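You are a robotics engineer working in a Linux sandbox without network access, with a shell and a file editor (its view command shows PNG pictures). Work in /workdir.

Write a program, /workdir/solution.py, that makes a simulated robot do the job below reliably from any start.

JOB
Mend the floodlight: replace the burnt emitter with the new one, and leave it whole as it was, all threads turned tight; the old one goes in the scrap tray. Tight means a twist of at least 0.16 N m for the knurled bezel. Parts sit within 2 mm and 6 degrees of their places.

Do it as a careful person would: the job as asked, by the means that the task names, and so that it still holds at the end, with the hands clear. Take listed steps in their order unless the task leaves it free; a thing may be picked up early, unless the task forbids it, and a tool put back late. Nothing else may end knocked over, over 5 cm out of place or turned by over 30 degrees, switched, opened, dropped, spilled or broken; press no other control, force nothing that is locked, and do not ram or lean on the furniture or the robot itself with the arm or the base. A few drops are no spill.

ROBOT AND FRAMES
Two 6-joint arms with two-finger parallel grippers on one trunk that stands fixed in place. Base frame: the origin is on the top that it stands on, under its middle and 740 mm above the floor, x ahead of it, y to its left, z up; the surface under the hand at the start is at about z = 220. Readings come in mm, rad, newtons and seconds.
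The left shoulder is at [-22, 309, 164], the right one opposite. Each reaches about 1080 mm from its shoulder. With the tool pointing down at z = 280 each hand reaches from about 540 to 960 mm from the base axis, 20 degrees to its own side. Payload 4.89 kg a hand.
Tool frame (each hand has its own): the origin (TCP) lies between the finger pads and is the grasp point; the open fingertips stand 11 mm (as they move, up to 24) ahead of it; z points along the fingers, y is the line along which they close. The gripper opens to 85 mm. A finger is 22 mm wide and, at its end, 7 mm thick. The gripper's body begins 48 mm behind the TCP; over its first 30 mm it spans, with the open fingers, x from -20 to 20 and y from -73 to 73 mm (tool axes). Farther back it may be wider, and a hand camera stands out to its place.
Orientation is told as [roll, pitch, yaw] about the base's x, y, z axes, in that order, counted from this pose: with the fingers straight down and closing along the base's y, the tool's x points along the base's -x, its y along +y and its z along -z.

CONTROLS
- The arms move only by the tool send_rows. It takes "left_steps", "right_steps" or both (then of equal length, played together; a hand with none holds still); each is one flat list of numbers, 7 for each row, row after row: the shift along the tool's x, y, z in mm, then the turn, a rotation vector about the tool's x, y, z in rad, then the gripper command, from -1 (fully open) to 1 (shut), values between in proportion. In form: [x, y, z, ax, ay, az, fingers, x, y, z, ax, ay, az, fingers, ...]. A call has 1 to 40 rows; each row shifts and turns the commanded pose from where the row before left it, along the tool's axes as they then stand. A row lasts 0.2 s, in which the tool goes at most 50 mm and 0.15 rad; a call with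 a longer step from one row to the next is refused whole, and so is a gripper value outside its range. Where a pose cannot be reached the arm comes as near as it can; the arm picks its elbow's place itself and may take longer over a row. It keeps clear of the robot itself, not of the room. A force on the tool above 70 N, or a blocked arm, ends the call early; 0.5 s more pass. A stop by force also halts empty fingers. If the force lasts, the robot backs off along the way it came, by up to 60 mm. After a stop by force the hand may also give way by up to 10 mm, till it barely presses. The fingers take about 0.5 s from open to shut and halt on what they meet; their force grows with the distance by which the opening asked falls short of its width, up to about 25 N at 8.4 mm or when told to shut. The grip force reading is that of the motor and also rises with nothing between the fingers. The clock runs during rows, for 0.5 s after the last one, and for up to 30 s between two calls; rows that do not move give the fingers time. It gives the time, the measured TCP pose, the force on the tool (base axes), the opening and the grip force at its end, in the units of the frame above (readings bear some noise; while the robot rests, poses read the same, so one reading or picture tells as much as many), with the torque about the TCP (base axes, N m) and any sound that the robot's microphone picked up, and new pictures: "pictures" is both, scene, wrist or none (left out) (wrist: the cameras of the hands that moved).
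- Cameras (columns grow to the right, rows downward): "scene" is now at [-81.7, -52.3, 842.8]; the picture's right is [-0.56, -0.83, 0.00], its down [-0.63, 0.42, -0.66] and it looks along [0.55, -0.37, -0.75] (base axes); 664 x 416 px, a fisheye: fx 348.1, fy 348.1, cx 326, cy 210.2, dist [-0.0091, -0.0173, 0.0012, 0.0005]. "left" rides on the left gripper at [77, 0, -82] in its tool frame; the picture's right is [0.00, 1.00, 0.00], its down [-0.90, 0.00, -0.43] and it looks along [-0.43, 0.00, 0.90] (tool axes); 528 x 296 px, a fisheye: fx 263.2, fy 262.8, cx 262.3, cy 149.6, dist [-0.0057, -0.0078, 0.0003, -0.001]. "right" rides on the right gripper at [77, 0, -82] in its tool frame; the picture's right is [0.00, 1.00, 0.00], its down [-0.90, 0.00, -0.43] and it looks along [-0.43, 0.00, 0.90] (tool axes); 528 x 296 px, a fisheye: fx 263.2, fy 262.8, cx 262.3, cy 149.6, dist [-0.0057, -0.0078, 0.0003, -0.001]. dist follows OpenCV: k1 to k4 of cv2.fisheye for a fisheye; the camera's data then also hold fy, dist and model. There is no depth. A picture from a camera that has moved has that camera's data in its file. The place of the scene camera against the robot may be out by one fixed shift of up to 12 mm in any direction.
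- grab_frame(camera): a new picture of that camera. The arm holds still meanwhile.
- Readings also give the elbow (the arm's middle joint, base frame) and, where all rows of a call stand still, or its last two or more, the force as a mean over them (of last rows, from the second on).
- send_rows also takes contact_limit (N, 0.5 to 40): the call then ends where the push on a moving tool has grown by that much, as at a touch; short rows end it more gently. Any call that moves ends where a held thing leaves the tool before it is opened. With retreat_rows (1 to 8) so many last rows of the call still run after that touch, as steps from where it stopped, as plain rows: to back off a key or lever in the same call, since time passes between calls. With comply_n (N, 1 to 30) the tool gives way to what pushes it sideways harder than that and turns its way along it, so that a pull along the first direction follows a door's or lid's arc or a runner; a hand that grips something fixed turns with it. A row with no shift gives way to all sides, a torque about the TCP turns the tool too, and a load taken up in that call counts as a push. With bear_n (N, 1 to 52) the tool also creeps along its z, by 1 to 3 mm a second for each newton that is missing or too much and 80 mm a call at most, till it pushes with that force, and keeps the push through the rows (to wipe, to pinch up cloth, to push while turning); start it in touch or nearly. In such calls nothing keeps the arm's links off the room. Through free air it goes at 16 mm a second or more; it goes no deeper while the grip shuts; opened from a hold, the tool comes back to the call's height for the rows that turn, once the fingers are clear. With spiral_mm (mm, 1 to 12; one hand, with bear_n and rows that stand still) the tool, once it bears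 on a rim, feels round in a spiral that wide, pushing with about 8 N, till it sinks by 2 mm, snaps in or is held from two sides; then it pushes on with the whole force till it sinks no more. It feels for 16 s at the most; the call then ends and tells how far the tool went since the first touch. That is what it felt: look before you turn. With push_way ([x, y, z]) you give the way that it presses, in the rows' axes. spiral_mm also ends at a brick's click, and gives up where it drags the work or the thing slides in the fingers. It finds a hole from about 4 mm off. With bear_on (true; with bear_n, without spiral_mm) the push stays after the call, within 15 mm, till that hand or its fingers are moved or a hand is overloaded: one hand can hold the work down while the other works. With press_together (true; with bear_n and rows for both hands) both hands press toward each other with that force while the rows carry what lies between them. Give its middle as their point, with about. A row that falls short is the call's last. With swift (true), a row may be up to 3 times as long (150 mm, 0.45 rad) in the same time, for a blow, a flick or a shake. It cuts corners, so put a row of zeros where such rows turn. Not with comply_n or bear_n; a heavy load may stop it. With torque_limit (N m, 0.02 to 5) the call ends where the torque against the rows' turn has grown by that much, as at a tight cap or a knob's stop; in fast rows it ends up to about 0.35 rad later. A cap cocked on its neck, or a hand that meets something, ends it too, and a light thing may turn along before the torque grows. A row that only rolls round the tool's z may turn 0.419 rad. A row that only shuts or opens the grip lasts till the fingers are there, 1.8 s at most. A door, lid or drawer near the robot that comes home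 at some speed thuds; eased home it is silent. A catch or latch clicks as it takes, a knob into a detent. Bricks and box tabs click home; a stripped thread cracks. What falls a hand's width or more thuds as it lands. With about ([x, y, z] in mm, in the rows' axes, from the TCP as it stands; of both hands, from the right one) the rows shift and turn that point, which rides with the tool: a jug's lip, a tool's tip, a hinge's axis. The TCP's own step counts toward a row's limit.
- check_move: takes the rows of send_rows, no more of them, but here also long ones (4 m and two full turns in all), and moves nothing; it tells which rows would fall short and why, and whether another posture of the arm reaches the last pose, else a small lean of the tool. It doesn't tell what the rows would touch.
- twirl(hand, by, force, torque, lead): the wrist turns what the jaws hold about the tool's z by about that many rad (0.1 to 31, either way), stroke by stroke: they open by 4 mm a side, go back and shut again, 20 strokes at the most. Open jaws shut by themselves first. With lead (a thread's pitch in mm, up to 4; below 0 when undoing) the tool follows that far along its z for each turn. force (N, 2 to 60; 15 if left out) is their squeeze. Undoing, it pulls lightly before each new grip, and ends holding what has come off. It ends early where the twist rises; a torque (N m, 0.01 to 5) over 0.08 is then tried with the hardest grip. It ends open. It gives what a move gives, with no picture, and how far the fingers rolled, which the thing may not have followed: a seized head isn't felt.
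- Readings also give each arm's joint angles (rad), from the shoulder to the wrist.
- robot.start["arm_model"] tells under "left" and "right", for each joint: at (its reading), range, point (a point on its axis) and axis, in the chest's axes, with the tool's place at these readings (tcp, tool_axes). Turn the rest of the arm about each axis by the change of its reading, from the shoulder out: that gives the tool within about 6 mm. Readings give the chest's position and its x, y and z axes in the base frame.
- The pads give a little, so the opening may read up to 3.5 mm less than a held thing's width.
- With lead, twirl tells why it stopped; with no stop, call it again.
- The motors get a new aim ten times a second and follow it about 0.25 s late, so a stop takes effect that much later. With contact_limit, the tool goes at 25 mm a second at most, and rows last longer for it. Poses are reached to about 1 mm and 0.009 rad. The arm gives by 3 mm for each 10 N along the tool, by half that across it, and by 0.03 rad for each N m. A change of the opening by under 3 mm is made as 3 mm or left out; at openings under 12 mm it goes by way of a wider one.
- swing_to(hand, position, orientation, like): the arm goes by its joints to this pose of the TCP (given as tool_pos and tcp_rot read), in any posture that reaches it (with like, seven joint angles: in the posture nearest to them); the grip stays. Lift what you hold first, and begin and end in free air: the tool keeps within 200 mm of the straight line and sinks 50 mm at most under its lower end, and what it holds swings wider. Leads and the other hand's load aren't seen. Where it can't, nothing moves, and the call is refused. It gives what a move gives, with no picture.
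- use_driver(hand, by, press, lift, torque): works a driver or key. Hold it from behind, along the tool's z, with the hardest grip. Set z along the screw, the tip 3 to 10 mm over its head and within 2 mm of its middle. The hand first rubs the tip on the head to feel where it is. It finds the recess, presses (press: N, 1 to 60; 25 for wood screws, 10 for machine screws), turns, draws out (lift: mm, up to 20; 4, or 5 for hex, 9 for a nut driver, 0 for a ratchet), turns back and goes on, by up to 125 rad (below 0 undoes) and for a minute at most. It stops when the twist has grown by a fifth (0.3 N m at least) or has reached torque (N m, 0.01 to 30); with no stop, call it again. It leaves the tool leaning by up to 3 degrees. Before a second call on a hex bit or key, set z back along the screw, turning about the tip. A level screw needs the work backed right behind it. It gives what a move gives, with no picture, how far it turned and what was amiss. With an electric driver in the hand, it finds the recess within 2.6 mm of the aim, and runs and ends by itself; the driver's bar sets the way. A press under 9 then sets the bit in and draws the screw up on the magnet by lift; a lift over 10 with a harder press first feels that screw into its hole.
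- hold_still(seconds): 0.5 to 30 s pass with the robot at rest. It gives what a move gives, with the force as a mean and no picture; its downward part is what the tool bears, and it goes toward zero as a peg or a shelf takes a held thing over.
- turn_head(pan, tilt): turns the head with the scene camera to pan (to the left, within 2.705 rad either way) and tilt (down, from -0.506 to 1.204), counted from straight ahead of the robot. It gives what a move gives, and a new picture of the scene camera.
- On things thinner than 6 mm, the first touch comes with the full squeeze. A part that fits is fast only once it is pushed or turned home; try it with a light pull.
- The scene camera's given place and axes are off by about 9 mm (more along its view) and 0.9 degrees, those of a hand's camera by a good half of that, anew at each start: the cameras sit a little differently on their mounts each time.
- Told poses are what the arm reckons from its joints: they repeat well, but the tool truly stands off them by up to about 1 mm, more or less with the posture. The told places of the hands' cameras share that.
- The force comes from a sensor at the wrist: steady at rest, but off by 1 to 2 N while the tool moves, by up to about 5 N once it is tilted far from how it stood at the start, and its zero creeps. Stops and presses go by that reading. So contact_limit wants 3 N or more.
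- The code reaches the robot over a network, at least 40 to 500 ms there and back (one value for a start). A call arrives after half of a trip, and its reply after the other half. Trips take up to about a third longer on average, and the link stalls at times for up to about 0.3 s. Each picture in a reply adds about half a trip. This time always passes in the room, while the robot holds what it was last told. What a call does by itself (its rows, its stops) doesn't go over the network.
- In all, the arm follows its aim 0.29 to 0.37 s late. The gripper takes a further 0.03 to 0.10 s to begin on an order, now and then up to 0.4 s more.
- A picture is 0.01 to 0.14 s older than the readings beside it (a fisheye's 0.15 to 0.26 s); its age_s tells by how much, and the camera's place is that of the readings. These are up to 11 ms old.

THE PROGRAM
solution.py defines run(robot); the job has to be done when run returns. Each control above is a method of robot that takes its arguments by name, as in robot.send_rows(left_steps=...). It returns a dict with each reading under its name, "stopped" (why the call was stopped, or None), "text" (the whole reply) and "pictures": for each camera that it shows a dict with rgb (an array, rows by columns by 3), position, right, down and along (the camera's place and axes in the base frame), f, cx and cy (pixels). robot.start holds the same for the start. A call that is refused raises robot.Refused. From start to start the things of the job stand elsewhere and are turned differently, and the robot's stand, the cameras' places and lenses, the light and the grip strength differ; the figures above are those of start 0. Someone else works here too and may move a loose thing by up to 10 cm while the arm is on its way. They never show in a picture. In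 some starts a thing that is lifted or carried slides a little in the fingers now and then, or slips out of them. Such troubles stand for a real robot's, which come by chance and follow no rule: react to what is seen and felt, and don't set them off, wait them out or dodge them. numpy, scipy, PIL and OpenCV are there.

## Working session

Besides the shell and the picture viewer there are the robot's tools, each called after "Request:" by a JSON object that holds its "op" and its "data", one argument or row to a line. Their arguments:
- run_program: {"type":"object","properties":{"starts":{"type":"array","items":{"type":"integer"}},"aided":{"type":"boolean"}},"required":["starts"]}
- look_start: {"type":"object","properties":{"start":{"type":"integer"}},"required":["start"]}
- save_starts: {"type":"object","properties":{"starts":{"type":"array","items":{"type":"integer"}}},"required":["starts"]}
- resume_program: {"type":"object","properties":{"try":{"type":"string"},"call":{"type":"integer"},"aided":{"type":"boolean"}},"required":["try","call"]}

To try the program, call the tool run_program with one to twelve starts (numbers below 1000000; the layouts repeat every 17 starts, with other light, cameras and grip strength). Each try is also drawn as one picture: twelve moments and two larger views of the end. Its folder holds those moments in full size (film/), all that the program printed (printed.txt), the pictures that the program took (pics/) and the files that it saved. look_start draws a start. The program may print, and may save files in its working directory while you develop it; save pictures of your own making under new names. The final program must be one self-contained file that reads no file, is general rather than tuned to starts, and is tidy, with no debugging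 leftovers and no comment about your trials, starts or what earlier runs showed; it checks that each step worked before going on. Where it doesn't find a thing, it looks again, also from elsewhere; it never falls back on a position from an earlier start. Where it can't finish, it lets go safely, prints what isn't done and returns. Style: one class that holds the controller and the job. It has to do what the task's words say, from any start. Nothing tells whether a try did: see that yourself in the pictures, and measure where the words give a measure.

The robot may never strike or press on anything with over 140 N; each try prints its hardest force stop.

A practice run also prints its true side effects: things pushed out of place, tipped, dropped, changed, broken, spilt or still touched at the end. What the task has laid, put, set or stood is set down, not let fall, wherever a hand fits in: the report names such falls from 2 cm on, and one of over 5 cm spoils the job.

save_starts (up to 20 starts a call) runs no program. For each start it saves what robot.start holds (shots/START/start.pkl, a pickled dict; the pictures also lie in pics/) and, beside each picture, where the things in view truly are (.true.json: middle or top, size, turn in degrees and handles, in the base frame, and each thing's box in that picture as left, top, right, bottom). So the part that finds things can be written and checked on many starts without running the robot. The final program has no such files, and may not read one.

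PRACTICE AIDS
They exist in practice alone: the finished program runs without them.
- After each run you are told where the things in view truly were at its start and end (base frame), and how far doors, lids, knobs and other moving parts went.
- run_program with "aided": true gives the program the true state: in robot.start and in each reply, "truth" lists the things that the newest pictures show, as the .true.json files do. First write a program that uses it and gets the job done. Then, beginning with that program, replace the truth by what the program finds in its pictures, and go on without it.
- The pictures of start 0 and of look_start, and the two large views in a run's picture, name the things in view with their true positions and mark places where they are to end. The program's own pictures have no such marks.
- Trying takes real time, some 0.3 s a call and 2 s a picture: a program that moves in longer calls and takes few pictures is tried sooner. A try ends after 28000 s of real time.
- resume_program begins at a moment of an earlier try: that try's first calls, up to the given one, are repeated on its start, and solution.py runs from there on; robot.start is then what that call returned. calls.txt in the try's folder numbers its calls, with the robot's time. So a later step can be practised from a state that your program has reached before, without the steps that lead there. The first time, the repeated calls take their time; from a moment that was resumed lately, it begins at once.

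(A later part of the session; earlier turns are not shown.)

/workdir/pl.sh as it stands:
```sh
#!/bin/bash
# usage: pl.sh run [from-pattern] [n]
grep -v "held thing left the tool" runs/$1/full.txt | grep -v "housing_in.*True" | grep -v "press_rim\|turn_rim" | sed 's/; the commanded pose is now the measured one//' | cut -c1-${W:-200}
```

```bash
cd /workdir && cat src/g_job.py
```

```text
    # ------------------------------------------------------------------------ handling

    def seat_of(self, part):
        return self.poses[HOUSING] @ standing(0, 0, part.seat, self.emitter_turn * (part is NEW))

    def beyond_wrist(self, part, hold):
        """By what angle the wrist falls short of seating a part that is held so."""
        low, high = self.housing_yaws()
        yaw = tool_numbers(self.seat_of(part) @ inverse(hold))[5]
        return 0 if part is BEZEL else max(low - yaw, yaw - high, 0)

    def take(self, part, to_seat=False):
        """Picks a part up from above, and lifts it just clear.

        An emitter is taken with its pin holes beside the fingers, or else higher than the pins.
        """
        pose, obstacles = self.locate(part), self.obstacles(part)
        options = []
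        for yaw in YAWS:
            over_pins = part in (BURNT, NEW) and abs(np.cos(yaw - yaw_of(pose))) < 0.87
            grasp = pose @ hand_at(0, 0, part.depth + 5 * over_pins, yaw - yaw_of(pose))
            cost = abs(yaw - self.yaw()) + 20 * over_pins - 2 * self.room(grasp, part.opening, obstacles)
            if to_seat and self.beyond_wrist(part, inverse(grasp) @ pose):
                cost += 25
            options.append((cost, [backed(grasp, 45), grasp]))
        self.set_opening(part.opening)
        grasp = self.go_to_best(options)[-1]
        view = self.look()
        seen = fit([view], SHAPES[part], pose, (2, 0, 0, 0.05))[0]
        if support([view], SHAPES[part], seen) < 0.25 or apart(seen, pose) > 2.5:
            raise RuntimeError(f"the {part.name} has been moved")
        if self.close_in(grasp, (18, 8, 0)):
            raise RuntimeError(f"the fingers met something on their way to the {part.name}")
        if part is LENS and self.stack.keys() & {BURNT, NEW} and apart(pose, self.poses[HOUSING]) < 5:
            self.free_lens(grasp, pose)
        else:
            self.close_on(part, pose)
            self.ease_up()
        self.stack.pop(part, None)
        if pose[2, 3] < 3:
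            self.clutter &= ~around(pose[:2, 3], part.radius + 8)

    def close_on(self, part, pose):
        self.set_opening(0)
        if abs(self.opening() - part.width) > 3.5:
            self.set_opening(part.opening)
            raise RuntimeError(f"the fingers missed the {part.name}")
        self.held, self.hold = part, inverse(self.tool()) @ pose
        self.hold[1, 3] = 0

    def ease_up(self):
        """Lifts the held part a little, and sets it back if more than its own weight hangs on it."""
        start, force = self.tool(), self.reading["left_force"][2]
        self.follow([raised(start, 6)], step=2.0)
        if min(force, 0) - 2.5 > self.reading["left_force"][2]:
            part = self.held
            self.follow([start], step=2.0)
            self.let_go()
            raise RuntimeError(f"the {part.name} isn't free yet")

    def free_lens(self, grasp, pose):
        """Lifts the lens plate a little. While the emitter comes along, sets it back and works it loose."""
        for attempt in range(16):
            self.close_on(LENS, pose)
            start, before = self.tool(), self.look()
            self.ease_up()
            if stub_is_gone(before, self.look(), start @ self.hold):
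                return
            self.touch_down(start)
            self.send(WORK_LOOSE)
            self.let_go()
            self.follow([grasp @ rigid((0, 1.5 * (-1) ** attempt, 0))], step=2.0)
        raise RuntimeError("the emitter clings to the lens plate")

    def let_go(self):
        part, self.held = self.held, None
        self.poses[part] = self.tool() @ self.hold
        self.set_opening(part.opening)
        self.send(2 * STILL)

    def set_down_options(self, places, floor, facing=None):
        """Options to stand the held part at one of these (cost, place) choices, facing that yaw."""
        obstacles, options = self.obstacles(None), []
        for (cost, place), yaw in product(places, YAWS):
            spot = standing(*place, floor, yaw + yaw_of(DOWN @ self.hold))
            goal = spot @ inverse(self.hold)
            cost += 8 * abs(yaw - self.yaw()) if facing is None else 150 * abs(wrap(yaw_of(spot) - facing))
            options.append((cost - 10 * self.room(goal, self.held.opening, obstacles), [self.lifted(goal), goal]))
        return options

    def free_places(self):
        """(cost, place) for bare spots on the bench where a hand can work, the nearest first."""
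        taken = self.clutter | around(self.arm_base("right"), 190) | around(self.poses[HOUSING][:2, 3], 65)
        for part, pose in self.poses.items():
            if part is not self.held:
                taken |= around(pose[:2, 3], part.radius + 8)
        room = ndimage.distance_transform_edt(np.pad(~taken, 1))[1:-1, 1:-1] * CELL
        places = BENCH[::12, ::12][(room[::12, ::12] > 52) & (BENCH[::12, ::12, 0] < 300)]
        costs = np.linalg.norm(places - self.tool()[:2, 3], axis=1)
        return [(costs[index], places[index]) for index in np.argsort(costs)[:12]]

    def set_aside(self, facing=None):
        """Stands the held part on a bare spot of the bench."""
        for _ in range(4):
            self.rise()
            options = self.set_down_options(self.free_places(), 0, facing)
            hover, goal = self.go_to_best([(cost, [poses[0] @ rigid((-25, 0, 0)), *poses])
                                           for cost, poses in options])[1:]
            spot = goal @ self.hold
            if is_bare(self.look_past_load(), spot[:2, 3]):
                self.follow([hover])
                if self.stand(spot):
                    return
            self.clutter |= around(spot[:2, 3], 35)
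        raise RuntimeError(f"there is no bare spot for the {self.held.name}")

    def stand(self, spot):
        """Lowers the held part to that pose and lets go, unless it bears on something higher."""
        goal = spot @ inverse(self.hold)
        if self.close_in(goal, (8,)) or self.touch_down(goal) > 4:
            self.rise()
            return False
        self.let_go()
        self.rise()
        return True

    def seat(self, part):
        """Puts the held part on the housing, and lets go once it has sunk to its place."""
        rest = part.seat + (4 if part is BEZEL else 0)
        self.rise()
        if part is BEZEL:
            goals = [(abs(yaw - self.yaw()), standing(*self.poses[HOUSING][:2, 3], part.seat,
                                                      yaw + yaw_of(DOWN @ self.hold)) @ inverse(self.hold))
                     for yaw in np.linspace(*self.housing_yaws(), 7)]
        else:
            goals = [(turn, self.seat_of(part) @ standing(0, 0, 0, turn) @ inverse(self.hold))
                     for turn in (0, np.pi)]
        hover = TRAVEL_HEIGHT + 12 - part.seat
        poses = self.go_to_best([(cost, [raised(goal, hover) @ rigid((-40, 0, 0)), raised(goal, hover), goal])
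                                 for cost, goal in goals])
        views = [self.look_past_load()]
        if not self.housing_in(views, 12):
            raise RuntimeError("the housing has been moved")
        target = poses[-1] @ self.hold
        for nudge in [(0, 0), (0.9, 0), (-0.9, 0), (0, 0.9), (0, -0.9)]:
            self.follow([poses[1]])
            if not self.housing_in(views + [self.look_past_load()], 0):
                raise RuntimeError("the housing has been moved")
            housing = self.poses[HOUSING]
            if part is BEZEL:
                target = standing(*housing[:2, 3], rest, yaw_of(self.tool() @ self.hold))
            else:
                target = raised(nearest_half_turn(housing, target), rest)
            goal = target @ inverse(self.hold) @ rigid((*nudge, 0))
            mouth = (78 if part is NEW else 84.5) - rest
            if not self.close_in(goal, (mouth + 16, mouth + 9, mouth + 3)) and self.touch_down(goal) < 2.5:
                self.let_go()
                self.stack[part] = rest
                return
            self.follow([raised(self.tool(), mouth + 5)], step=4.0)
        raise RuntimeError(f"the {part.name} doesn't go on")

    # ------------------------------------------------------------------------ the thread

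    def press_rim(self, yaw, press):
        """Presses the fingertips on the bezel's rim, so that the bench holds the housing.

        Gives the twist read in free air.
        """
        self.rise()
        self.set_opening(RIM_OPENING)
        self.go_to_best([(0, [hand_at(*self.poses[HOUSING][:2, 3], 140, yaw)])])
        if not self.housing_in([self.look()], 6):
            raise RuntimeError("the floodlight has been moved")
        rim = self.stack[BEZEL] + 31.5 + fingertip(RIM_OPENING)
        self.close_in(hand_at(*self.poses[HOUSING][:2, 3], rim, yaw), (12, 4))
        zero = self.reading["left_wrist_torque"][2]
        self.send(8 * STILL, bear_n=press, bear_on=True)
        height = self.tool()[2, 3] + 0.02 * press  # the fingers give a little
        if self.reading["left_force"][2] < 0.7 * press or abs(height - rim) > 4:
            raise RuntimeError("the fingertips missed the bezel's rim")
        if self.rim_level is None:
            self.rim_level = height
        self.stack[BEZEL] = BEZEL.seat + height - self.rim_level
        return zero

    def turn_rim(self, angle, pace, press, **limit):
        """Turns the pressed bezel, above 0 to do it up; tells whether the twist ended that."""
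        count, start = int(abs(angle) / pace) + 1, self.yaw()
        stopped = self.send(count * [[0, 0, 0, 0, 0, angle / count]], bear_n=press, bear_on=True, **limit)
        self.stack[BEZEL] += THREAD_LEAD * (self.yaw() - start)
        return "torque" in (stopped or "")

    def leave_rim(self):
        for _ in range(3):
            if not self.send(3 * [[0, 0, -8, 0, 0, 0]]):
                return

    def bezel_rise(self):
        return self.stack[BEZEL] - BEZEL.seat

    def unscrew(self):
        self.locate_housing()
        low, high = self.housing_yaws()
        if self.bezel_rise() < 0.5:
            self.press_rim(low, 45)
            self.turn_rim(-min(0.8, high - low), 0.06, 45)
            self.leave_rim()
        for _ in range(int(25 / (high - low)) + 2):
            self.press_rim(low, 28)
            rubbed = self.turn_rim(low - high, 0.26, 28, torque_limit=0.12)
            self.leave_rim()
            if self.bezel_rise() > (3.2 if rubbed else 5.5):
                return

    def screw_down(self):
        self.locate_housing()
        low, high = self.housing_yaws()
        for _ in range(int(25 / (high - low)) + 4):
            self.press_rim(high, 28)
            limit = 0.3 if self.bezel_rise() > 3 else 0.12
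            firm = self.turn_rim(high - low, 0.15, 28, torque_limit=limit)
            self.leave_rim()
            if firm and self.bezel_rise() < 1.2:
                return
        raise RuntimeError("the bezel doesn't run down its thread")

    def tighten(self):
        """Does the bezel up till the wrist reads the twist. A light press lets the housing slip beyond that."""
        self.screw_down()
        for press in (28, 40):
            zero = self.press_rim(self.housing_yaws()[1], press)
            twist = 0.0
            for _ in range(8):
                self.turn_rim(np.clip((TIGHT - twist) / 6, 0.02, 0.05), 0.025, press)
                twist = self.reading["left_wrist_torque"][2] - zero
                if twist >= TIGHT:
                    break
            self.leave_rim()
            if twist >= TIGHT and self.bezel_rise() < 1.2:
                print(f"The bezel took {twist:.2f} N m.")
                return
        raise RuntimeError("the bezel doesn't come tight on its seat")

    # ------------------------------------------------------------------------ the job

    def take_off(self, part):
        if part is BEZEL and part in self.stack:
            self.unscrew()
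        self.take(part)
        self.set_aside()

    def scrap(self):
        self.locate_tray()
        self.take(BURNT)
        self.rise()
        places = [(np.hypot(x, y), apply(self.tray, (x, y, 0))[:2]) for x, y in product((0, -24, 24), (0, -12, 12))]
        spot = self.go_to_best(self.set_down_options(places, TRAY_FLOOR))[-1] @ self.hold
        view = self.look_past_load()
        seen = fit([view], TRAY_SHAPE, self.tray, STANDING)[0]
        if support([view], TRAY_SHAPE, seen) < 0.3 or not self.stand(spot):
            raise RuntimeError("the scrap tray has been moved")
        if not over_tray(self.tray, self.locate(BURNT)[:2, 3], -20):
            raise RuntimeError("the burnt emitter isn't in the tray")

    def put_on(self, part):
        self.take(part, to_seat=True)
        if self.beyond_wrist(part, self.hold) > 0.1:
            self.set_aside(facing=yaw_of(self.seat_of(part)))
            self.take(part, to_seat=True)
        self.seat(part)
        pose = inverse(self.poses[HOUSING]) @ self.locate(part)
        if part not in self.stack or abs(pose[2, 3] - self.stack[part]) > 2.5 or tilt_of(pose) > 0.07:
            raise RuntimeError(f"the {part.name} doesn't sit right")

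    def persist(self, step, *parts):
        """Does a step, anew after each trouble; tells whether it got done."""
        for _ in range(6):
            try:
                if self.held:
                    self.set_aside()
                step(*parts)
                return True
            except (RuntimeError, self.robot.Refused) as trouble:
                print(f"Trouble: {trouble}.")
        return False

    def run(self):
        steps = [("move the right arm away", self.park_right_arm),
                 ("find the floodlight", self.find_floodlight),
                 ("take the bezel off", self.take_off, BEZEL),
                 ("take the lens plate off", self.take_off, LENS),
                 ("put the burnt emitter in the scrap tray", self.scrap),
                 ("put the new emitter on", self.put_on, NEW),
                 ("put the lens plate back", self.put_on, LENS),
                 ("put the bezel back", self.put_on, BEZEL),
                 ("tighten the bezel", self.tighten)]
        while steps and self.persist(*steps[0][1:]):
            steps.pop(0)
        self.rise()
        self.follow([raised(self.tool(), 80)])
        print("Not done: " + "; ".join(step[0] for step in steps) if steps else "The floodlight is mended.")


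def run(robot):
    FloodlightRepair(robot).run()
```

```bash
cd /workdir && W=170 ./pl.sh 042_start3 | head -120
```

```text
#11 p3 25s survey(False) -> [3] 
#29 p9 50s find_floodlight() -> None <[ 176.9 -159.8   -0. ] y91.5 t0.0> mount [ 4.   1.8 -1.4] [-0.1 -0.  -0.9]
#95 p16 191s unscrew() -> None 
#102 p18 200s locate(bezel) -> <[ 177.9 -160.4   60.3] y92.2 t0.6> flo[179,-163,39]-88/0 knu[179,-163,76]-80/0 len[179,-162,78]-88/0 bur[179,-162,77]-88/0 emi[185,-282,8]
#110 p19 214s close_on(bezel, <[ 177.9 -160.4   60.3] y92.2 t0.6>) -> None z88.9 F[-0.5, -0.3, 0.9] T0.01 w59.1
#111 p19 216s ease_up() -> None z94.8 F[0.0, 0.4, -0.4] T-0.01 w59.1
#111 p19 216s take(bezel) -> None 
#115 p20 222s look_past_load() -> view <[  0.5  -1.2 -28. ] y-156.3 t0.8>
#118 p20 232s touch_down(<[ 295.4 -138.3   27.9] y-22.0 t179.2>) -> 6.56 z34.5 F[0.0, -0.2, 0.6] T0.01 w58.8
#119 p20 234s stand(<[ 294. -138.    0.] y92.1 t0.0>) -> False 
#122 p21 238s look_past_load() -> view <[  0.2  -1.3 -33.8] y-149.4 t1.0>
#125 p21 249s touch_down(<[ 277.  -229.    33.8] y-107.6 t179.0>) -> 1.27 z35.1 F[-0.6, 0.6, 1.3] T0.0 w58.8
#128 p21 254s stand(<[ 276. -228.    0.] y92.0 t0.0>) -> True 
#128 p21 254s set_aside() -> None 
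#136 p23 265s locate(lens plate) -> <[ 177.1 -159.7   72.1] y92.4 t0.1> flo[178,-162,39]-88/0 knu[276,-230,16]-85/0 len[178,-162,78]-88/0 bur[178,-162,77]-88/0 emi[185,-2
#144 p24 279s close_on(lens plate, <[ 177.1 -159.7   72.1] y92.4 t0.1>) -> None z95.4 F[-0.5, -0.1, 0.4] T0.01 w47.9
#146 p25 282s ease_up() -> None z101.3 F[0.3, 0.4, 0.3] T-0.01 w47.9
stub_is_gone True flo[178,-162,39]-88/0 knu[276,-230,16]-85/0 len[178,-161,83]-88/0 bur[178,-162,77]-88/0 emi[185,-282,8]-73/0
#147 p26 282s take(lens plate) -> None 
#151 p27 289s look_past_load() -> view <[  0.6  -1.5 -23.3] y-55.4 t0.5>
#154 p27 301s touch_down(<[203.7  58.2  23.3] y33.9 t179.5>) -> -0.11 z23.2 F[-1.0, -0.8, 1.3] T0.01 w47.9
#157 p27 306s stand(<[204.  60.   0.] y92.4 t0.0>) -> True 
#157 p27 306s set_aside() -> None 
#167 p30 318s survey(False) -> [3] 
#167 p30 318s locate_tray() -> None 
#173 p32 327s locate(burnt emitter) -> <[ 177.3 -159.5   68.8] y-87.9 t0.2> flo[178,-162,39]-88/0 knu[276,-230,16]-85/0 len[206,57,6]-88/0 bur[178,-162,77]-88/0 emi[185,-
#181 p33 341s close_on(burnt emitter, <[ 177.3 -159.5   68.8] y-87.9 t0.2>) -> None z97.9 F[-0.4, -1.2, 1.3] T0.02 w8.1
#182 p33 343s ease_up() -> None z103.9 F[0.2, -0.3, 0.2] T-0.01 w8.1
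#182 p33 343s take(burnt emitter) -> None 
#186 p34 350s look_past_load() -> view <[  0.1  -0.  -28.6] y-11.4 t0.6>
#188 p34 360s touch_down(<[ 248.1 -412.3   32.6] y-121.0 t179.4>) -> 0.39 z33.0 F[-0.5, -1.0, 0.7] T0.01 w8.1
#191 p34 365s stand(<[ 248.2 -412.1    4. ] y-87.6 t0.0>) -> True 
#199 p36 375s locate(burnt emitter) -> <[ 248.2 -412.6    4.1] y-87.4 t0.1> flo[178,-162,39]-88/0 knu[276,-230,16]-85/0 len[206,57,6]-88/0 bur[249,-415,12]-87/0 emi[185,-
#199 p36 375s scrap() -> None 
#208 p39 387s survey(False) -> [3] 
#214 p41 402s locate(new emitter) -> <[ 184.3 -279.8    0.3] y-72.6 t0.1> flo[178,-162,39]-88/0 knu[276,-230,16]-85/0 len[206,57,6]-88/0 bur[249,-415,12]-87/0 emi[185,-28
#222 p42 417s close_on(new emitter, <[ 184.3 -279.8    0.3] y-72.6 t0.1>) -> None z34.2 F[-0.6, -0.3, 0.4] T0.01 w8.1
#223 p42 420s ease_up() -> None z39.9 F[-0.4, -0.4, -1.1] T-0.01 w8.1
#223 p42 420s take(new emitter) -> None 
#227 p43 425s look_past_load() -> view <[ -0.1   1.3 -33.9] y-41.5 t0.4>
#229 p44 428s look_past_load() -> view <[  0.1   1.  -34.2] y-41.3 t0.7>
#233 p44 439s touch_down(<[ 176.6 -159.9  103.7] y60.2 t179.3>) -> -0.44 z103.3 F[-1.0, -0.2, 1.2] T0.02 w8.1
#235 p44 442s seat(new emitter) -> None 
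#243 p46 453s locate(new emitter) -> <[ 176.4 -160.2   69.1] y92.4 t1.0> flo[178,-162,39]-88/0 knu[276,-230,16]-85/0 len[206,57,6]-88/0 bur[249,-415,12]-87/0 emi[177,-162
#249 p48 462s locate(lens plate) -> <[204.8  59.    0.3] y92.3 t0.7> flo[178,-162,39]-88/0 knu[276,-230,16]-85/0 len[206,57,6]-88/0 bur[249,-415,12]-87/0 emi[177,-162,77]
#253 take(lens plate) !! the lens plate has been moved | 
Trouble: the lens plate has been moved.
#270 p54 496s survey(False) -> [3] 
#350 p58 554s locate(lens plate) -> <[197.1 122.    0.1] y92.8 t0.7> flo[178,-162,39]-88/0 knu[276,-230,16]-85/0 len[198,120,6]-87/0 bur[249,-415,12]-87/0 emi[177,-162,77
#358 p59 569s close_on(lens plate, <[197.1 122.    0.1] y92.8 t0.7>) -> None z23.7 F[0.1, 0.2, 0.3] T0.02 w47.9
#359 p59 571s ease_up() -> None z29.5 F[-0.5, 0.2, -0.5] T0.01 w47.9
#359 p59 571s take(lens plate) -> None 
#363 p60 579s look_past_load() -> view <[ -0.4   0.8 -23.2] y149.7 t0.9>
#365 p61 582s look_past_load() -> view <[  0.1   1.  -24. ] y149.7 t0.9>
#369 p61 593s touch_down(<[ 176.1 -160.1   96.6] y99.9 t179.1>) -> -1.06 z95.5 F[-0.7, 0.7, 1.2] T0.02 w47.6
#371 p61 596s seat(lens plate) -> None 
#379 p63 607s locate(lens plate) -> <[ 176.7 -159.3   72.1] y92.6 t0.5> flo[178,-162,39]-88/0 knu[276,-230,16]-85/0 len[177,-162,78]-87/0 bur[249,-415,12]-87/0 emi[177,-1
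#385 p65 616s locate(bezel) -> <[ 275.6 -228.1    0.4] y50.0 t0.6> flo[178,-162,39]-88/0 knu[276,-230,16]-85/0 len[177,-162,78]-87/0 bur[249,-415,12]-87/0 emi[177,-162,77
#393 p66 634s close_on(bezel, <[ 275.6 -228.1    0.4] y50.0 t0.6>) -> None z28.2 F[0.3, 0.0, 0.7] T0.01 w59.1
#394 p66 636s ease_up() -> None z33.4 F[-0.8, 0.0, -1.5] T0.01 w59.1
#394 p66 636s take(bezel) -> None 
#398 p67 642s look_past_load() -> view <[  0.2  -1.1 -27.9] y-97.7 t1.0>
#400 p68 645s look_past_load() -> view <[  0.2  -1.1 -28. ] y-97.8 t1.1>
#404 p68 660s touch_down(<[ 176.1 -160.1   88. ] y132.9 t178.9>) -> 0.11 z88.1 F[0.1, 0.4, 0.2] T0.01 w59.1
#406 p68 662s seat(bezel) -> None 
#414 p70 673s locate(bezel) -> <[ 177.5 -159.7   60.2] y93.1 t0.2> flo[178,-162,39]-88/0 knu[178,-162,76]-85/0 len[178,-162,78]-87/0 bur[249,-415,12]-87/0 emi[178,-162,77
#465 p77 817s screw_down() -> None 
The bezel took 0.35 N m.
The floodlight is mended.
calls 475 checks 156 pics 78 flo[179,-162,39]-88/0 knu[179,-162,71]179/0 len[179,-162,77]-87/0 bur[249,-415,12]-87/0 emi[179,-163,76]-88/0
```

```bash
cd /workdir && for s in 4 8 9; do echo == $s; grep -c stub_is_gone runs/042_start$s/full.txt; grep "Trouble\|!!\|set_aside\|calls\|find_flood" runs/042_start$s/full.txt | cut -c1-200; done
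```

```text
== 4
1
#29 p9 45s find_floodlight() -> None <[ 144.7 -195.7   -0. ] y-134.8 t0.0> mount [-2.2 -0.7  0.4] [-0.  -0.  -0.4]
#121 p20 212s set_aside() -> None 
#149 p26 255s set_aside() -> None 
calls 383 checks 92 pics 67 flo[141,-205,39]-137/0 knu[141,-205,71]138/0 len[141,-206,77]-137/0 bur[286,-412,12]-136/0 emi[141,-205,76]-136/0
== 8
10
#29 p9 46s find_floodlight() -> None <[ 159.  -126.6    0. ] y137.2 t0.0> mount [ 3.3 -2.9  5.9] [-0.1  0.4  0.3]
#121 p20 220s set_aside() -> None 
#230 p44 398s set_aside() -> None 
calls 468 checks 77 pics 88 flo[162,-133,39]-40/0 knu[162,-133,71]-147/0 len[162,-132,77]-40/0 bur[238,-299,12]-40/0 emi[162,-133,76]-39/0
== 9
7
#29 p9 51s find_floodlight() -> None <[ 182.8 -235.3   -0. ] y53.7 t0.0> mount [-1.2  4.  -0. ] [-0.1 -0.2 -0.2]
#121 p20 225s set_aside() -> None 
#203 p38 365s set_aside() -> None 
calls 420 checks 77 pics 79 flo[185,-238,39]-129/0 knu[185,-238,71]140/0 len[186,-238,77]-130/0 bur[252,-427,12]-129/0 emi[185,-237,76]-129/0
```

Request:
{"op": "run_program", "data": {
  "starts": [0,1,2,5,7,10],
  "aided": true
}}

```text
start 0: the program ran to its end; ended at 628 s after 404 calls; force stops 0; side effects: none; picture: runs/043_start0/film.png
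truly, at the start (base frame, mm): floodlight housing middle [126.0, -208.0, 39.0], turned -70.0 degrees; emitter middle [129.0, 37.0, 13.0], turned 113.0 degrees; lens plate middle [126.0, -208.0, 78.0], turned -70.0 degrees; knurled bezel middle [126.0, -208.0, 72.0], turned -70.0 degrees; flood scrap top [283.0, -393.0, 4.0], turned -82.0 degrees; top tool cabinet drawer middle [251.0, -900.0, 132.0], slid to 0.0 (shut 0.0, open 375.0); leaflet middle [479.0, -165.0, 133.0], turned -90.0 degrees; second tool cabinet drawer middle [251.0, -900.0, 39.0], slid to 0.0 (shut 0.0, open 375.0); third tool cabinet drawer middle [251.0, -900.0, -55.0], slid to 0.0 (shut 0.0, open 375.0); ribbed block middle [248.0, -30.0, 8.0], turned -90.0 degrees; leaflet middle [487.0, 290.0, 133.0], turned -90.0 degrees; ribbed block middle [164.0, -4.0, 8.0], turned -90.0 degrees; fourth tool cabinet drawer middle [251.0, -900.0, -148.0], slid to 0.0 (shut 0.0, open 375.0)
truly, at the end (base frame, mm): floodlight housing middle [133.0, -223.0, 39.0], turned -70.0 degrees; emitter middle [134.0, -223.0, 76.0], turned -70.0 degrees; lens plate middle [133.0, -224.0, 77.0], turned -70.0 degrees; knurled bezel middle [133.0, -223.0, 71.0], turned -179.0 degrees; burnt emitter middle [284.0, -394.0, 12.0], turned -67.0 degrees; flood scrap top [283.0, -393.0, 4.0], turned -82.0 degrees; white keypad middle [28.0, -105.0, 8.0], turned -89.0 degrees; ribbed block middle [164.0, -4.0, 8.0], turned -89.0 degrees; scrap tray middle [283.0, -393.0, 14.0], turned -82.0 degrees; ribbed block middle [248.0, -30.0, 8.0], turned -90.0 degrees; leaflet middle [479.0, -165.0, 133.0], turned -90.0 degrees
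truly, parts that move: top tool cabinet drawer slides from 0 (shut) to 375 (open) mm: 0 at the start, 0 to 0 on the way, 0 at the end; second tool cabinet drawer slides from 0 (shut) to 375 (open) mm: 0 at the start, 0 to 0 on the way, 0 at the end; third tool cabinet drawer slides from 0 (shut) to 375 (open) mm: 0 at the start, 0 to 0 on the way, 0 at the end; fourth tool cabinet drawer slides from 0 (shut) to 375 (open) mm: 0 at the start, 0 to 0 on the way, 0 at the end; brown mailer right inner wall turns from 90 (shut) to 0 (open) degrees: 0 at the start, 0 to 0 on the way, 0 at the end; brown mailer right wall top turns from 90 (shut) to 0 (open) degrees: 0 at the start, 0 to 0 on the way, 0 at the end; brown mailer right outer wall turns from 90 (shut) to 0 (open) degrees: -0 at the start, -0 to -0 on the way, -0 at the end
The bezel took 0.34 N m.
The floodlight is mended.
calls 404 checks 92 pics 71 flo[133,-223,39]-69/0 knu[133,-223,71]-174/0 len[133,-223,77]-69/0 bur[284,-394,12]-67/0 emi[134,-223,76]-69/0

start 1: the program ran to its end; ended at 653 s after 395 calls; force stops 0; side effects: none; picture: runs/043_start1/film.png
truly, at the start (base frame, mm): floodlight housing middle [232.0, -243.0, 39.0], turned -96.0 degrees; emitter middle [95.0, -179.0, 8.0], turned -178.0 degrees; lens plate middle [232.0, -243.0, 78.0], turned -96.0 degrees; knurled bezel middle [232.0, -243.0, 72.0], turned -96.0 degrees; burnt emitter middle [232.0, -243.0, 77.0], turned -96.0 degrees; flood scrap top [220.0, -392.0, 4.0], turned -83.0 degrees; leaflet middle [465.0, -163.0, 133.0], turned -90.0 degrees; ribbed block middle [248.0, -30.0, 8.0], turned -90.0 degrees; leaflet middle [487.0, 290.0, 133.0], turned -90.0 degrees; scrap tray middle [220.0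, -392.0, 14.0], turned -83.0 degrees; top tool cabinet drawer middle [251.0, -900.0, 132.0], slid to 0.0 (shut 0.0, open 375.0); ribbed block middle [138.0, -30.0, 8.0], turned -90.0 degrees
truly, at the end (base frame, mm): floodlight housing middle [233.0, -242.0, 39.0], turned -97.0 degrees; emitter middle [233.0, -241.0, 76.0], turned -97.0 degrees; lens plate middle [233.0, -242.0, 77.0], turned -97.0 degrees; knurled bezel middle [233.0, -242.0, 71.0], turned 180.0 degrees; burnt emitter middle [223.0, -390.0, 12.0], turned -116.0 degrees; flood scrap top [220.0, -392.0, 4.0], turned -83.0 degrees; scrap tray middle [220.0, -392.0, 14.0], turned -83.0 degrees; leaflet middle [465.0, -163.0, 133.0], turned -90.0 degrees; ribbed block middle [248.0, -30.0, 8.0], turned -90.0 degrees; ribbed block middle [138.0, -30.0, 8.0], turned -90.0 degrees; white keypad middle [28.0, -105.0, 8.0], turned -89.0 degrees
truly, parts that move: top tool cabinet drawer slides from 0 (shut) to 375 (open) mm: 0 at the start, 0 to 0 on the way, 0 at the end
The bezel took 0.35 N m.
The floodlight is mended.
calls 395 checks 77 pics 71 flo[233,-242,39]-96/0 knu[233,-242,71]-180/0 len[233,-241,77]-97/0 bur[223,-390,12]-116/0 emi[233,-241,76]-97/0

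start 2: the program ran to its end; ended at 679 s after 376 calls; force stops 0; side effects: none; picture: runs/043_start2/film.png
truly, at the start (base frame, mm): floodlight housing middle [158.0, -124.0, 39.0], turned -47.0 degrees; emitter middle [141.0, -277.0, 8.0], turned -3.0 degrees; lens plate middle [158.0, -124.0, 78.0], turned -47.0 degrees; knurled bezel middle [158.0, -124.0, 72.0], turned -47.0 degrees; burnt emitter middle [158.0, -124.0, 77.0], turned -47.0 degrees; flood scrap top [257.0, -415.0, 4.0], turned -99.0 degrees; leaflet middle [476.0, -194.0, 133.0], turned -90.0 degrees; ribbed block middle [248.0, -30.0, 8.0], turned -90.0 degrees; top tool cabinet drawer middle [251.0, -900.0, 132.0], slid to 0.0 (shut 0.0, open 375.0); leaflet middle [487.0, 290.0, 133.0], turned -90.0 degrees; ribbed block middle [138.0, -30.0, 8.0], turned -90.0 degrees
truly, at the end (base frame, mm): floodlight housing middle [158.0, -128.0, 39.0], turned -50.0 degrees; emitter middle [158.0, -128.0, 77.0], turned -49.0 degrees; lens plate middle [158.0, -128.0, 78.0], turned -50.0 degrees; knurled bezel middle [158.0, -128.0, 72.0], turned -58.0 degrees; burnt emitter middle [260.0, -415.0, 12.0], turned -46.0 degrees; flood scrap top [257.0, -415.0, 4.0], turned -99.0 degrees; ribbed block middle [138.0, -30.0, 8.0], turned -90.0 degrees; white keypad middle [28.0, -105.0, 8.0], turned -89.0 degrees; ribbed block middle [248.0, -30.0, 8.0], turned -90.0 degrees; leaflet middle [476.0, -194.0, 133.0], turned -90.0 degrees; scrap tray middle [257.0, -415.0, 14.0], turned -99.0 degrees
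truly, parts that move: top tool cabinet drawer slides from 0 (shut) to 375 (open) mm: 0 at the start, 0 to 0 on the way, 0 at the end
The bezel took 0.35 N m.
The floodlight is mended.
calls 376 checks 76 pics 70 flo[158,-128,39]-50/0 knu[158,-128,72]-58/0 len[158,-128,78]-49/0 bur[260,-415,12]-46/0 emi[157,-128,77]-49/0

start 5: the program ran to its end; ended at 750 s after 372 calls; force stops 0; side effects: none; picture: runs/043_start5/film.png
truly, at the start (base frame, mm): floodlight housing middle [129.0, -122.0, 39.0], turned -77.0 degrees; emitter middle [221.0, -53.0, 16.0], turned 27.0 degrees; lens plate middle [129.0, -122.0, 78.0], turned -77.0 degrees; knurled bezel middle [129.0, -122.0, 72.0], turned -77.0 degrees; burnt emitter middle [129.0, -122.0, 77.0], turned -77.0 degrees; flood scrap top [283.0, -250.0, 4.0], turned -86.0 degrees; leaflet middle [473.0, -241.0, 133.0], turned -90.0 degrees; ribbed block middle [234.0, -17.0, 8.0], turned -76.0 degrees; scrap tray middle [283.0, -250.0, 14.0], turned -86.0 degrees; ribbed block middle [138.0, -30.0, 8.0], turned -90.0 degrees; leaflet middle [487.0, 290.0, 133.0], turned -90.0 degrees
truly, at the end (base frame, mm): floodlight housing middle [147.0, -147.0, 39.0], turned -90.0 degrees; emitter middle [147.0, -146.0, 77.0], turned -89.0 degrees; lens plate middle [147.0, -147.0, 78.0], turned -90.0 degrees; knurled bezel middle [147.0, -147.0, 72.0], turned -92.0 degrees; burnt emitter middle [286.0, -251.0, 12.0], turned -67.0 degrees; flood scrap top [283.0, -250.0, 4.0], turned -86.0 degrees; ribbed block middle [138.0, -30.0, 8.0], turned -90.0 degrees; white keypad middle [28.0, -105.0, 8.0], turned -89.0 degrees; ribbed block middle [234.0, -16.0, 8.0], turned -76.0 degrees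; scrap tray middle [283.0, -250.0, 14.0], turned -86.0 degrees; leaflet middle [473.0, -241.0, 133.0], turned -90.0 degrees
truly, parts that move: brown mailer right inner wall turns from 90 (shut) to 0 (open) degrees: 0 at the start, 0 to 0 on the way, 0 at the end; brown mailer right outer wall turns from 90 (shut) to 0 (open) degrees: -0 at the start, -0 to -0 on the way, -0 at the end; brown mailer right back ear turns from 90 (shut) to 0 (open) degrees: 0 at the start, 0 to 0 on the way, 0 at the end; brown mailer right wall top turns from 90 (shut) to 0 (open) degrees: 0 at the start, 0 to 0 on the way, 0 at the end
The bezel took 0.44 N m.
The floodlight is mended.
calls 372 checks 91 pics 66 flo[147,-146,39]-89/0 knu[147,-146,72]-90/0 len[147,-146,78]-88/0 bur[286,-251,12]-67/0 emi[147,-146,77]-88/0

start 7: the program ran to its end; ended at 867 s after 528 calls; force stops 0; side effects: none; picture: runs/043_start7/film.png
truly, at the start (base frame, mm): floodlight housing middle [67.0, 105.0, 39.0], turned -113.0 degrees; emitter middle [144.0, -114.0, 12.0], turned -169.0 degrees; lens plate middle [67.0, 105.0, 78.0], turned -113.0 degrees; knurled bezel middle [67.0, 105.0, 72.0], turned -113.0 degrees; flood scrap top [172.0, -241.0, 4.0], turned 157.0 degrees; leaflet middle [487.0, 290.0, 133.0], turned -90.0 degrees; leaflet middle [451.0, -149.0, 133.0], turned -92.0 degrees; blue balun carton middle [208.0, 290.0, 8.0], turned -86.0 degrees; brown mailer right lid wing middle [280.0, 508.0, 2.0], turned to 0.0 degrees (shut 90.0, open 0.0)
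truly, at the end (base frame, mm): floodlight housing middle [70.0, 96.0, 39.0], turned -111.0 degrees; emitter middle [144.0, -114.0, 12.0], turned -169.0 degrees; lens plate middle [70.0, 96.0, 78.0], turned -112.0 degrees; knurled bezel middle [182.0, 31.0, 30.0], turned -114.0 degrees; flood scrap top [172.0, -241.0, 4.0], turned 157.0 degrees; blue balun carton middle [208.0, 290.0, 8.0], turned -86.0 degrees; brown mailer right inner wall middle [102.0, 415.0, 2.0], turned to 0.0 degrees (shut 90.0, open 0.0); leaflet middle [487.0, 290.0, 133.0], turned -90.0 degrees; brown mailer right wall top middle [102.0, 451.0, 2.0], turned to 0.0 degrees (shut 90.0, open 0.0); brown mailer right back ear middle [191.0, 500.0, 2.0], turned to 0.0 degrees (shut 90.0, open 0.0); brown mailer right lid wing middle [280.0, 508.0, 2.0], turned to 0.0 degrees (shut 90.0, open 0.0); brown mailer right outer wall middle [102.0, 488.0, 2.0], turned to -0.0 degrees (shut 90.0, open 0.0); brown mailer right front ear middle [13.0, 500.0, 2.0], turned to -0.0 degrees (shut 90.0, open 0.0); brown mailer back wall middle [192.0, 620.0, 2.0], turned to -0.0 degrees (shut 90.0, open 0.0); brown mailer lid middle [280.0, 620.0, 2.0], turned to -0.0 degrees (shut 90.0, open 0.0); ribbed block middle [138.0, -30.0, 8.0], turned -90.0 degrees
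truly, parts that move: brown mailer right lid wing turns from 90 (shut) to 0 (open) degrees: 0 at the start, 0 to 0 on the way, 0 at the end; brown mailer right inner wall turns from 90 (shut) to 0 (open) degrees: 0 at the start, 0 to 0 on the way, 0 at the end; brown mailer right wall top turns from 90 (shut) to 0 (open) degrees: 0 at the start, 0 to 0 on the way, 0 at the end; brown mailer right outer wall turns from 90 (shut) to 0 (open) degrees: -0 at the start, -0 to -0 on the way, -0 at the end; brown mailer right front ear turns from 90 (shut) to 0 (open) degrees: -0 at the start, -0 to -0 on the way, -0 at the end; brown mailer right back ear turns from 90 (shut) to 0 (open) degrees: 0 at the start, 0 to 0 on the way, 0 at the end; brown mailer back wall turns from 90 (shut) to 0 (open) degrees: -0 at the start, -0 to -0 on the way, -0 at the end; brown mailer lid turns from 90 (shut) to 0 (open) degrees: -0 at the start, -0 to -0 on the way, -0 at the end
      #117 226s stopped in row 7 (left hand): the held thing left the tool; the commanded pose is now the measured one None [] [170.  78. 126.]
Trouble: the bezel slipped out of the fingers.
Trouble: the bezel isn't to be seen.
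Trouble: the bezel isn't to be seen.
Trouble: the bezel isn't to be seen.
Trouble: the bezel isn't to be seen.
Trouble: the bezel isn't to be seen.
Not done: take the bezel off; take the lens plate off; put the burnt emitter in the scrap tray; put the new emitter on; put the lens plate back; put the bezel back; tighten the bezel
calls 528 checks 236 pics 124 flo[70,96,39]-111/0 knu[182,31,30]-114/90 len[70,96,78]-112/0 bur[70,96,77]-111/0 emi[144,-114,12]-169/12

start 10: the program ran to its end; ended at 818 s after 461 calls; force stops 0; side effects: none; picture: runs/043_start10/film.png
truly, at the start (base frame, mm): floodlight housing middle [224.0, -222.0, 39.0], turned -148.0 degrees; emitter middle [195.0, -117.0, 8.0], turned 40.0 degrees; lens plate middle [224.0, -222.0, 78.0], turned -148.0 degrees; knurled bezel middle [224.0, -222.0, 72.0], turned -148.0 degrees; burnt emitter middle [224.0, -222.0, 77.0], turned -148.0 degrees; flood scrap top [231.0, -397.0, 4.0], turned -83.0 degrees; leaflet middle [463.0, -211.0, 133.0], turned -89.0 degrees; top tool cabinet drawer middle [251.0, -900.0, 132.0], slid to 0.0 (shut 0.0, open 375.0); ribbed block middle [248.0, -30.0, 8.0], turned -90.0 degrees; ribbed block middle [138.0, -30.0, 8.0], turned -90.0 degrees; second tool cabinet drawer middle [251.0, -900.0, 39.0], slid to 0.0 (shut 0.0, open 375.0); leaflet middle [487.0, 290.0, 133.0], turned -90.0 degrees
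truly, at the end (base frame, mm): floodlight housing middle [220.0, -225.0, 39.0], turned -149.0 degrees; emitter middle [220.0, -225.0, 76.0], turned -150.0 degrees; lens plate middle [220.0, -225.0, 77.0], turned -150.0 degrees; knurled bezel middle [220.0, -225.0, 71.0], turned 111.0 degrees; burnt emitter middle [233.0, -395.0, 12.0], turned -148.0 degrees; flood scrap top [231.0, -397.0, 4.0], turned -83.0 degrees; scrap tray middle [231.0, -397.0, 14.0], turned -83.0 degrees; leaflet middle [463.0, -211.0, 133.0], turned -89.0 degrees; ribbed block middle [248.0, -30.0, 8.0], turned -90.0 degrees; ribbed block middle [138.0, -30.0, 8.0], turned -90.0 degrees; white keypad middle [28.0, -105.0, 8.0], turned -89.0 degrees
truly, parts that move: top tool cabinet drawer slides from 0 (shut) to 375 (open) mm: 0 at the start, 0 to 0 on the way, 0 at the end; second tool cabinet drawer slides from 0 (shut) to 375 (open) mm: 0 at the start, 0 to 0 on the way, 0 at the end
      #164 280s stopped in row 6 (left hand): the held thing left the tool; the commanded pose is now the measured one None ['heard: thud'] [ 275. -121.   95.]
Trouble: the lens plate slipped out of the fingers.
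Trouble: the housing has been moved.
The bezel took 0.39 N m.
The floodlight is mended.
calls 461 checks 86 pics 84 flo[220,-224,39]-149/0 knu[220,-224,71]113/0 len[220,-224,77]-149/0 bur[233,-395,12]-148/0 emi[219,-224,76]-149/0
```

```bash
cd /workdir && grep "housing_in\|turn_rim\|press_rim" runs/043_start5/full.txt | cut -c1-190 | head -70
```

```text
#35 p11 70s housing_in([2], 18) -> True <[ 130.1 -123.8    0. ] y103.3 t0.0>
#54 p12 86s housing_in([1], 6) -> True <[ 129.9 -123.8    0. ] y103.3 t0.0>
#57 p12 94s press_rim(-3.70, 45) -> 0.00 z109.3 F[-4.2, 7.7, 45.7] T0.02 w45.2
#58 p12 98s turn_rim(-0.80, 0.06, 45) -> False z109.4 F[0.2, 11.2, 46.4] T-0.08 w46.1 rise 0.19 yaw -2.90
#63 p13 104s housing_in([1], 6) -> True <[ 129.9 -123.5    0. ] y103.4 t0.0>
#66 p13 113s press_rim(-3.70, 28) -> 0.02 z109.3 F[-2.3, 4.3, 29.1] T0.01 w44.4
#67 p13 119s turn_rim(-4.90, 0.26, 28) -> False z110.6 F[-4.8, -7.4, 28.1] T-0.06 w44.4 rise 0.83 yaw 1.19
#72 p14 132s housing_in([1], 6) -> True <[ 134.3 -126.6    0. ] y107.1 t0.0>
#75 p14 140s press_rim(-3.70, 28) -> 0.00 z111.0 F[-2.5, 6.3, 28.8] T-0.01 w44.1
#76 p14 147s turn_rim(-4.90, 0.26, 28) -> False z112.3 F[-4.4, -5.6, 29.0] T-0.05 w44.1 rise 2.53 yaw 1.20
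#81 p15 160s housing_in([1], 6) -> True <[ 136.4 -129.3    0. ] y107.5 t0.0>
#84 p15 169s press_rim(-3.70, 28) -> 0.01 z111.6 F[-0.4, 2.9, 25.4] T0.03 w45.5
#85 p15 176s turn_rim(-4.90, 0.26, 28) -> False z112.5 F[-1.4, -8.2, 28.0] T-0.07 w44.7 rise 3.13 yaw 1.20
#90 p16 189s housing_in([1], 6) -> True <[ 138.4 -131.6    0. ] y108.1 t0.0>
#93 p16 197s press_rim(-3.70, 28) -> 0.00 z113.5 F[-2.3, 2.9, 27.4] T0.03 w43.2
#94 p16 203s turn_rim(-4.90, 0.26, 28) -> True z114.6 F[-0.1, 1.5, 7.5] T0.0 w43.5 rise 4.70 yaw -0.18
#102 p18 214s housing_in([2], 18) -> True <[ 138.8 -136.9    0. ] y110.8 t0.0>
#129 p22 265s housing_in([2], 18) -> True <[ 139.7 -137.2    0. ] y110.3 t0.0>
#167 p31 334s housing_in([2], 18) -> True <[ 139.7 -137.6    0. ] y111.0 t0.0>
#235 p42 445s housing_in([1], 12) -> True <[ 140.8 -137.6    0. ] y110.9 t0.0>
#237 p43 447s housing_in([2], 0) -> True <[ 140.8 -137.5    0. ] y110.7 t0.0>
#251 p45 473s housing_in([2], 18) -> True <[ 140.7 -137.3    0. ] y109.7 t0.0>
#270 p49 508s housing_in([1], 12) -> True <[ 140.6 -137.1    0. ] y109.5 t0.0>
#272 p50 512s housing_in([2], 0) -> True <[ 140.6 -137.2    0. ] y109.8 t0.0>
#286 p52 538s housing_in([2], 18) -> True <[ 141.  -137.6    0. ] y110.7 t0.0>
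#305 p56 571s housing_in([1], 12) -> True <[ 141.  -137.6    0. ] y110.3 t0.0>
#307 p57 574s housing_in([2], 0) -> True <[ 140.9 -137.6    0. ] y110.3 t0.0>
#321 p59 603s housing_in([2], 18) -> True <[ 141.5 -136.8    0. ] y111.0 t0.0>
#327 p61 612s housing_in([2], 18) -> True <[ 141.6 -137.     0. ] y111.0 t0.0>
#331 p62 621s housing_in([1], 6) -> True <[ 141.6 -136.8    0. ] y110.7 t0.0>
#334 p62 629s press_rim(1.20, 28) -> 0.03 z114.0 F[0.3, 6.5, 27.8] T0.01 w44.7
#335 p62 637s turn_rim(4.90, 0.15, 28) -> False z112.9 F[-1.2, 6.2, 27.8] T0.04 w44.1 rise 3.19 yaw -3.70
#340 p63 650s housing_in([1], 6) -> True <[ 142.5 -137.8    0. ] y109.7 t0.0>
#343 p63 657s press_rim(1.20, 28) -> 0.03 z113.2 F[1.0, 4.1, 26.6] T-0.02 w43.5
#344 p63 666s turn_rim(4.90, 0.15, 28) -> False z111.1 F[-4.6, 3.9, 27.5] T0.03 w45.2 rise 2.39 yaw -3.71
#349 p64 678s housing_in([1], 6) -> True <[ 144.4 -139.1    0. ] y108.7 t0.0>
#352 p64 687s press_rim(1.20, 28) -> 0.02 z111.6 F[1.0, 2.4, 26.2] T-0.02 w44.1
#353 p64 697s turn_rim(4.90, 0.15, 28) -> False z110.5 F[5.6, 0.9, 27.1] T0.05 w44.4 rise 0.79 yaw -3.70
#358 p65 710s housing_in([1], 6) -> True <[ 147.6 -142.4    0. ] y104.8 t0.0>
#361 p65 718s press_rim(1.20, 28) -> 0.01 z110.6 F[0.6, 3.1, 27.0] T0.01 w44.1
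#362 p65 725s turn_rim(4.90, 0.15, 28) -> True z110.0 F[0.1, -0.3, 3.4] T-0.03 w42.3 rise -0.12 yaw -3.30
#366 p66 736s housing_in([1], 6) -> True <[ 148.4 -147.3    0. ] y91.7 t0.0>
#369 p66 744s press_rim(1.20, 28) -> 0.00 z109.8 F[1.1, 6.5, 28.1] T-0.04 w44.1
#370 p66 746s turn_rim(0.05, 0.03, 28) -> False z109.8 F[1.2, 3.1, 26.8] T0.44 w44.1 rise 0.15 yaw 1.16
```

```bash
cd /workdir && W=170 ./pl.sh 043_start10 | sed -n 1,60p
```

```text
#11 p3 24s survey(False) -> [3] 
#29 p9 46s find_floodlight() -> None <[ 222.7 -222.    -0. ] y-148.1 t0.0> mount [-3.1  1.9 -0.4] [ 0.1 -0.   0.1]
#95 p16 174s unscrew() -> None 
#102 p18 182s locate(bezel) -> <[ 222.  -225.5   60. ] y-148.3 t0.1> flo[224,-225,39]-148/0 knu[224,-226,76]-143/0 len[224,-225,78]-148/0 bur[224,-225,77]-148/0 emi[195,-
#110 p19 194s close_on(bezel, <[ 222.  -225.5   60. ] y-148.3 t0.1>) -> None z89.1 F[-0.1, 0.6, 3.2] T0.01 w58.9
#111 p19 196s ease_up() -> None z94.2 F[-0.3, 0.4, -0.8] T0.0 w58.9
#111 p19 196s take(bezel) -> None 
#115 p20 202s look_past_load() -> view <[ -0.8  -1.8 -28.8] y-36.4 t0.6>
#118 p20 212s touch_down(<[ 115.9 -175.1   28.8] y-28.6 t179.4>) -> 0.58 z29.4 F[0.0, 0.3, 0.5] T0.03 w58.9
#121 p20 216s stand(<[ 114. -174.    0.] y-128.1 t0.0>) -> True 
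#121 p20 216s set_aside() -> None 
#129 p22 226s locate(lens plate) -> <[ 220.3 -223.8   72.4] y-147.9 t0.1> flo[222,-224,39]-149/0 knu[116,-174,16]-125/0 len[222,-224,78]-148/0 bur[222,-224,77]-148/0 emi[
#137 p23 239s close_on(lens plate, <[ 220.3 -223.8   72.4] y-147.9 t0.1>) -> None z96.0 F[0.0, 0.1, 0.9] T0.01 w47.5
#139 p24 241s ease_up() -> None z101.1 F[0.1, 0.2, -0.5] T0.01 w47.5
stub_is_gone False flo[222,-224,39]-149/0 knu[116,-174,16]-125/0 len[222,-224,83]-148/0 bur[222,-224,82]-148/0 emi[195,-117,8]40/0
#141 p25 244s touch_down(<[ 220.1 -223.7   96. ] y-129.9 t179.7>) -> -0.10 z95.9 F[0.0, 0.1, 0.1] T0.02 w47.5
#146 p25 253s close_on(lens plate, <[ 220.3 -223.8   72.4] y-147.9 t0.1>) -> None z95.8 F[-0.2, 0.4, -0.2] T0.02 w47.5
#148 p26 256s ease_up() -> None z101.1 F[-0.3, 0.1, -0.1] T0.01 w47.5
stub_is_gone False flo[222,-224,39]-148/0 knu[116,-174,16]-125/0 len[222,-225,83]-148/0 bur[222,-225,82]-148/0 emi[195,-117,8]40/0
#150 p27 259s touch_down(<[ 220.3 -224.5   95.8] y-102.0 t179.8>) -> 0.00 z95.8 F[-0.6, 0.5, 0.7] T0.01 w47.5
#155 p27 268s close_on(lens plate, <[ 220.3 -223.8   72.4] y-147.9 t0.1>) -> None z95.5 F[0.5, -0.6, -0.4] T0.02 w47.5
#157 p28 270s ease_up() -> None z101.3 F[-0.4, -0.6, -0.5] T0.0 w47.5
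stub_is_gone True flo[222,-223,39]-148/0 knu[116,-174,16]-125/0 len[222,-223,83]-148/0 bur[222,-223,77]-147/0 emi[195,-117,8]40/0
#158 p29 270s take(lens plate) -> None 
#162 p30 276s look_past_load() -> view <[ -0.9  -1.3 -24. ] y43.6 t0.7>
#164 stand(<[ 276. -120.    0.] y-87.8 t0.0>) !! the lens plate slipped out of the fingers | 
#164 set_aside() !! the lens plate slipped out of the fingers | 
Trouble: the lens plate slipped out of the fingers.
#172 p32 290s locate(lens plate) -> <[ 275.  -119.5    0.2] y-85.5 t0.9> flo[222,-223,39]-148/0 knu[116,-174,16]-125/0 len[277,-120,6]-86/0 bur[222,-223,77]-147/0 emi[195
#180 p33 305s close_on(lens plate, <[ 275.  -119.5    0.2] y-85.5 t0.9>) -> None z23.9 F[-0.1, 0.3, 0.7] T0.02 w47.5
#181 p33 307s ease_up() -> None z28.9 F[0.4, 0.3, -0.8] T0.0 w47.5
#181 p33 307s take(lens plate) -> None 
#185 p34 312s look_past_load() -> view <[  0.2  -1.2 -23. ] y44.9 t0.6>
#188 p34 322s touch_down(<[ 277.2 -120.8   23. ] y42.4 t179.4>) -> 1.34 z24.3 F[-0.5, -0.2, 0.5] T0.02 w47.5
#191 p34 327s stand(<[ 276. -120.    0.] y-85.6 t0.0>) -> True 
#191 p34 327s set_aside() -> None 
#201 p37 338s survey(False) -> [3] 
#201 p37 338s locate_tray() -> None 
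#207 p39 347s locate(burnt emitter) -> <[ 220.3 -223.1   68.4] y-147.6 t0.7> flo[222,-223,39]-148/0 knu[116,-174,16]-125/0 len[277,-120,6]-85/0 bur[222,-223,77]-147/0 emi
#215 p40 360s close_on(burnt emitter, <[ 220.3 -223.1   68.4] y-147.6 t0.7>) -> None z97.7 F[1.2, -0.5, 2.3] T0.0 w8.1
#216 p40 362s ease_up() -> None z103.0 F[-0.4, 0.3, -0.5] T0.0 w8.1
#216 p40 362s take(burnt emitter) -> None 
#220 p41 368s look_past_load() -> view <[ -0.3  -1.4 -28.7] y-15.7 t0.7>
#222 p41 377s touch_down(<[ 231.7 -396.2   32.7] y-147.8 t179.3>) -> 0.27 z33.0 F[-0.5, 0.8, -0.2] T0.01 w8.1
#225 p41 382s stand(<[ 231.2 -394.8    4. ] y-147.7 t0.0>) -> True 
#232 p43 389s locate(burnt emitter) -> <[ 231.7 -394.8    4.7] y-148.1 t0.3> flo[222,-223,39]-148/0 knu[116,-174,16]-125/0 len[277,-120,6]-85/0 bur[233,-395,12]-148/0 emi
#232 p43 389s scrap() -> None 
#241 p46 399s survey(False) -> [3] 
#247 p48 413s locate(new emitter) -> <[ 193.3 -116.9    0.4] y40.0 t0.2> flo[222,-223,39]-148/0 knu[116,-174,16]-125/0 len[277,-120,6]-85/0 bur[233,-395,12]-148/0 emi[195
#255 p49 426s close_on(new emitter, <[ 193.3 -116.9    0.4] y40.0 t0.2>) -> None z29.5 F[-0.5, 0.1, 0.3] T0.01 w8.1
#256 p49 428s ease_up() -> None z35.6 F[-0.5, 0.2, -0.6] T0.01 w8.1
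#256 p49 428s take(new emitter) -> None 
#260 p50 437s look_past_load() -> view <[  1.2   1.9 -31.4] y152.1 t0.5>
#262 p51 439s look_past_load() -> view <[  0.9   2.2 -31.2] y153.9 t1.3>
#266 p51 448s touch_down(<[ 222.2 -224.2  100.7] y4.6 t178.7>) -> 7.24 z107.9 F[0.3, 0.3, 0.9] T0.0 w8.1
#269 p52 451s look_past_load() -> view <[  0.5   2.3 -30.9] y154.0 t1.7>
#273 p52 460s touch_down(<[ 222.2 -224.6  100.4] y-5.1 t178.3>) -> 7.27 z107.7 F[0.1, 0.3, 0.7] T0.0 w8.1
#276 p53 464s look_past_load() -> view <[ -1.1   1.6 -28.5] y151.6 t2.0>
#280 p53 471s touch_down(<[ 223.5 -221.3   97.9] y-22.3 t178.0>) -> 9.88 z107.8 F[-0.4, 0.3, 0.4] T0.02 w8.1
#283 p54 475s look_past_load() -> view <[ -0.9   1.6 -28.5] y151.0 t2.3>
```

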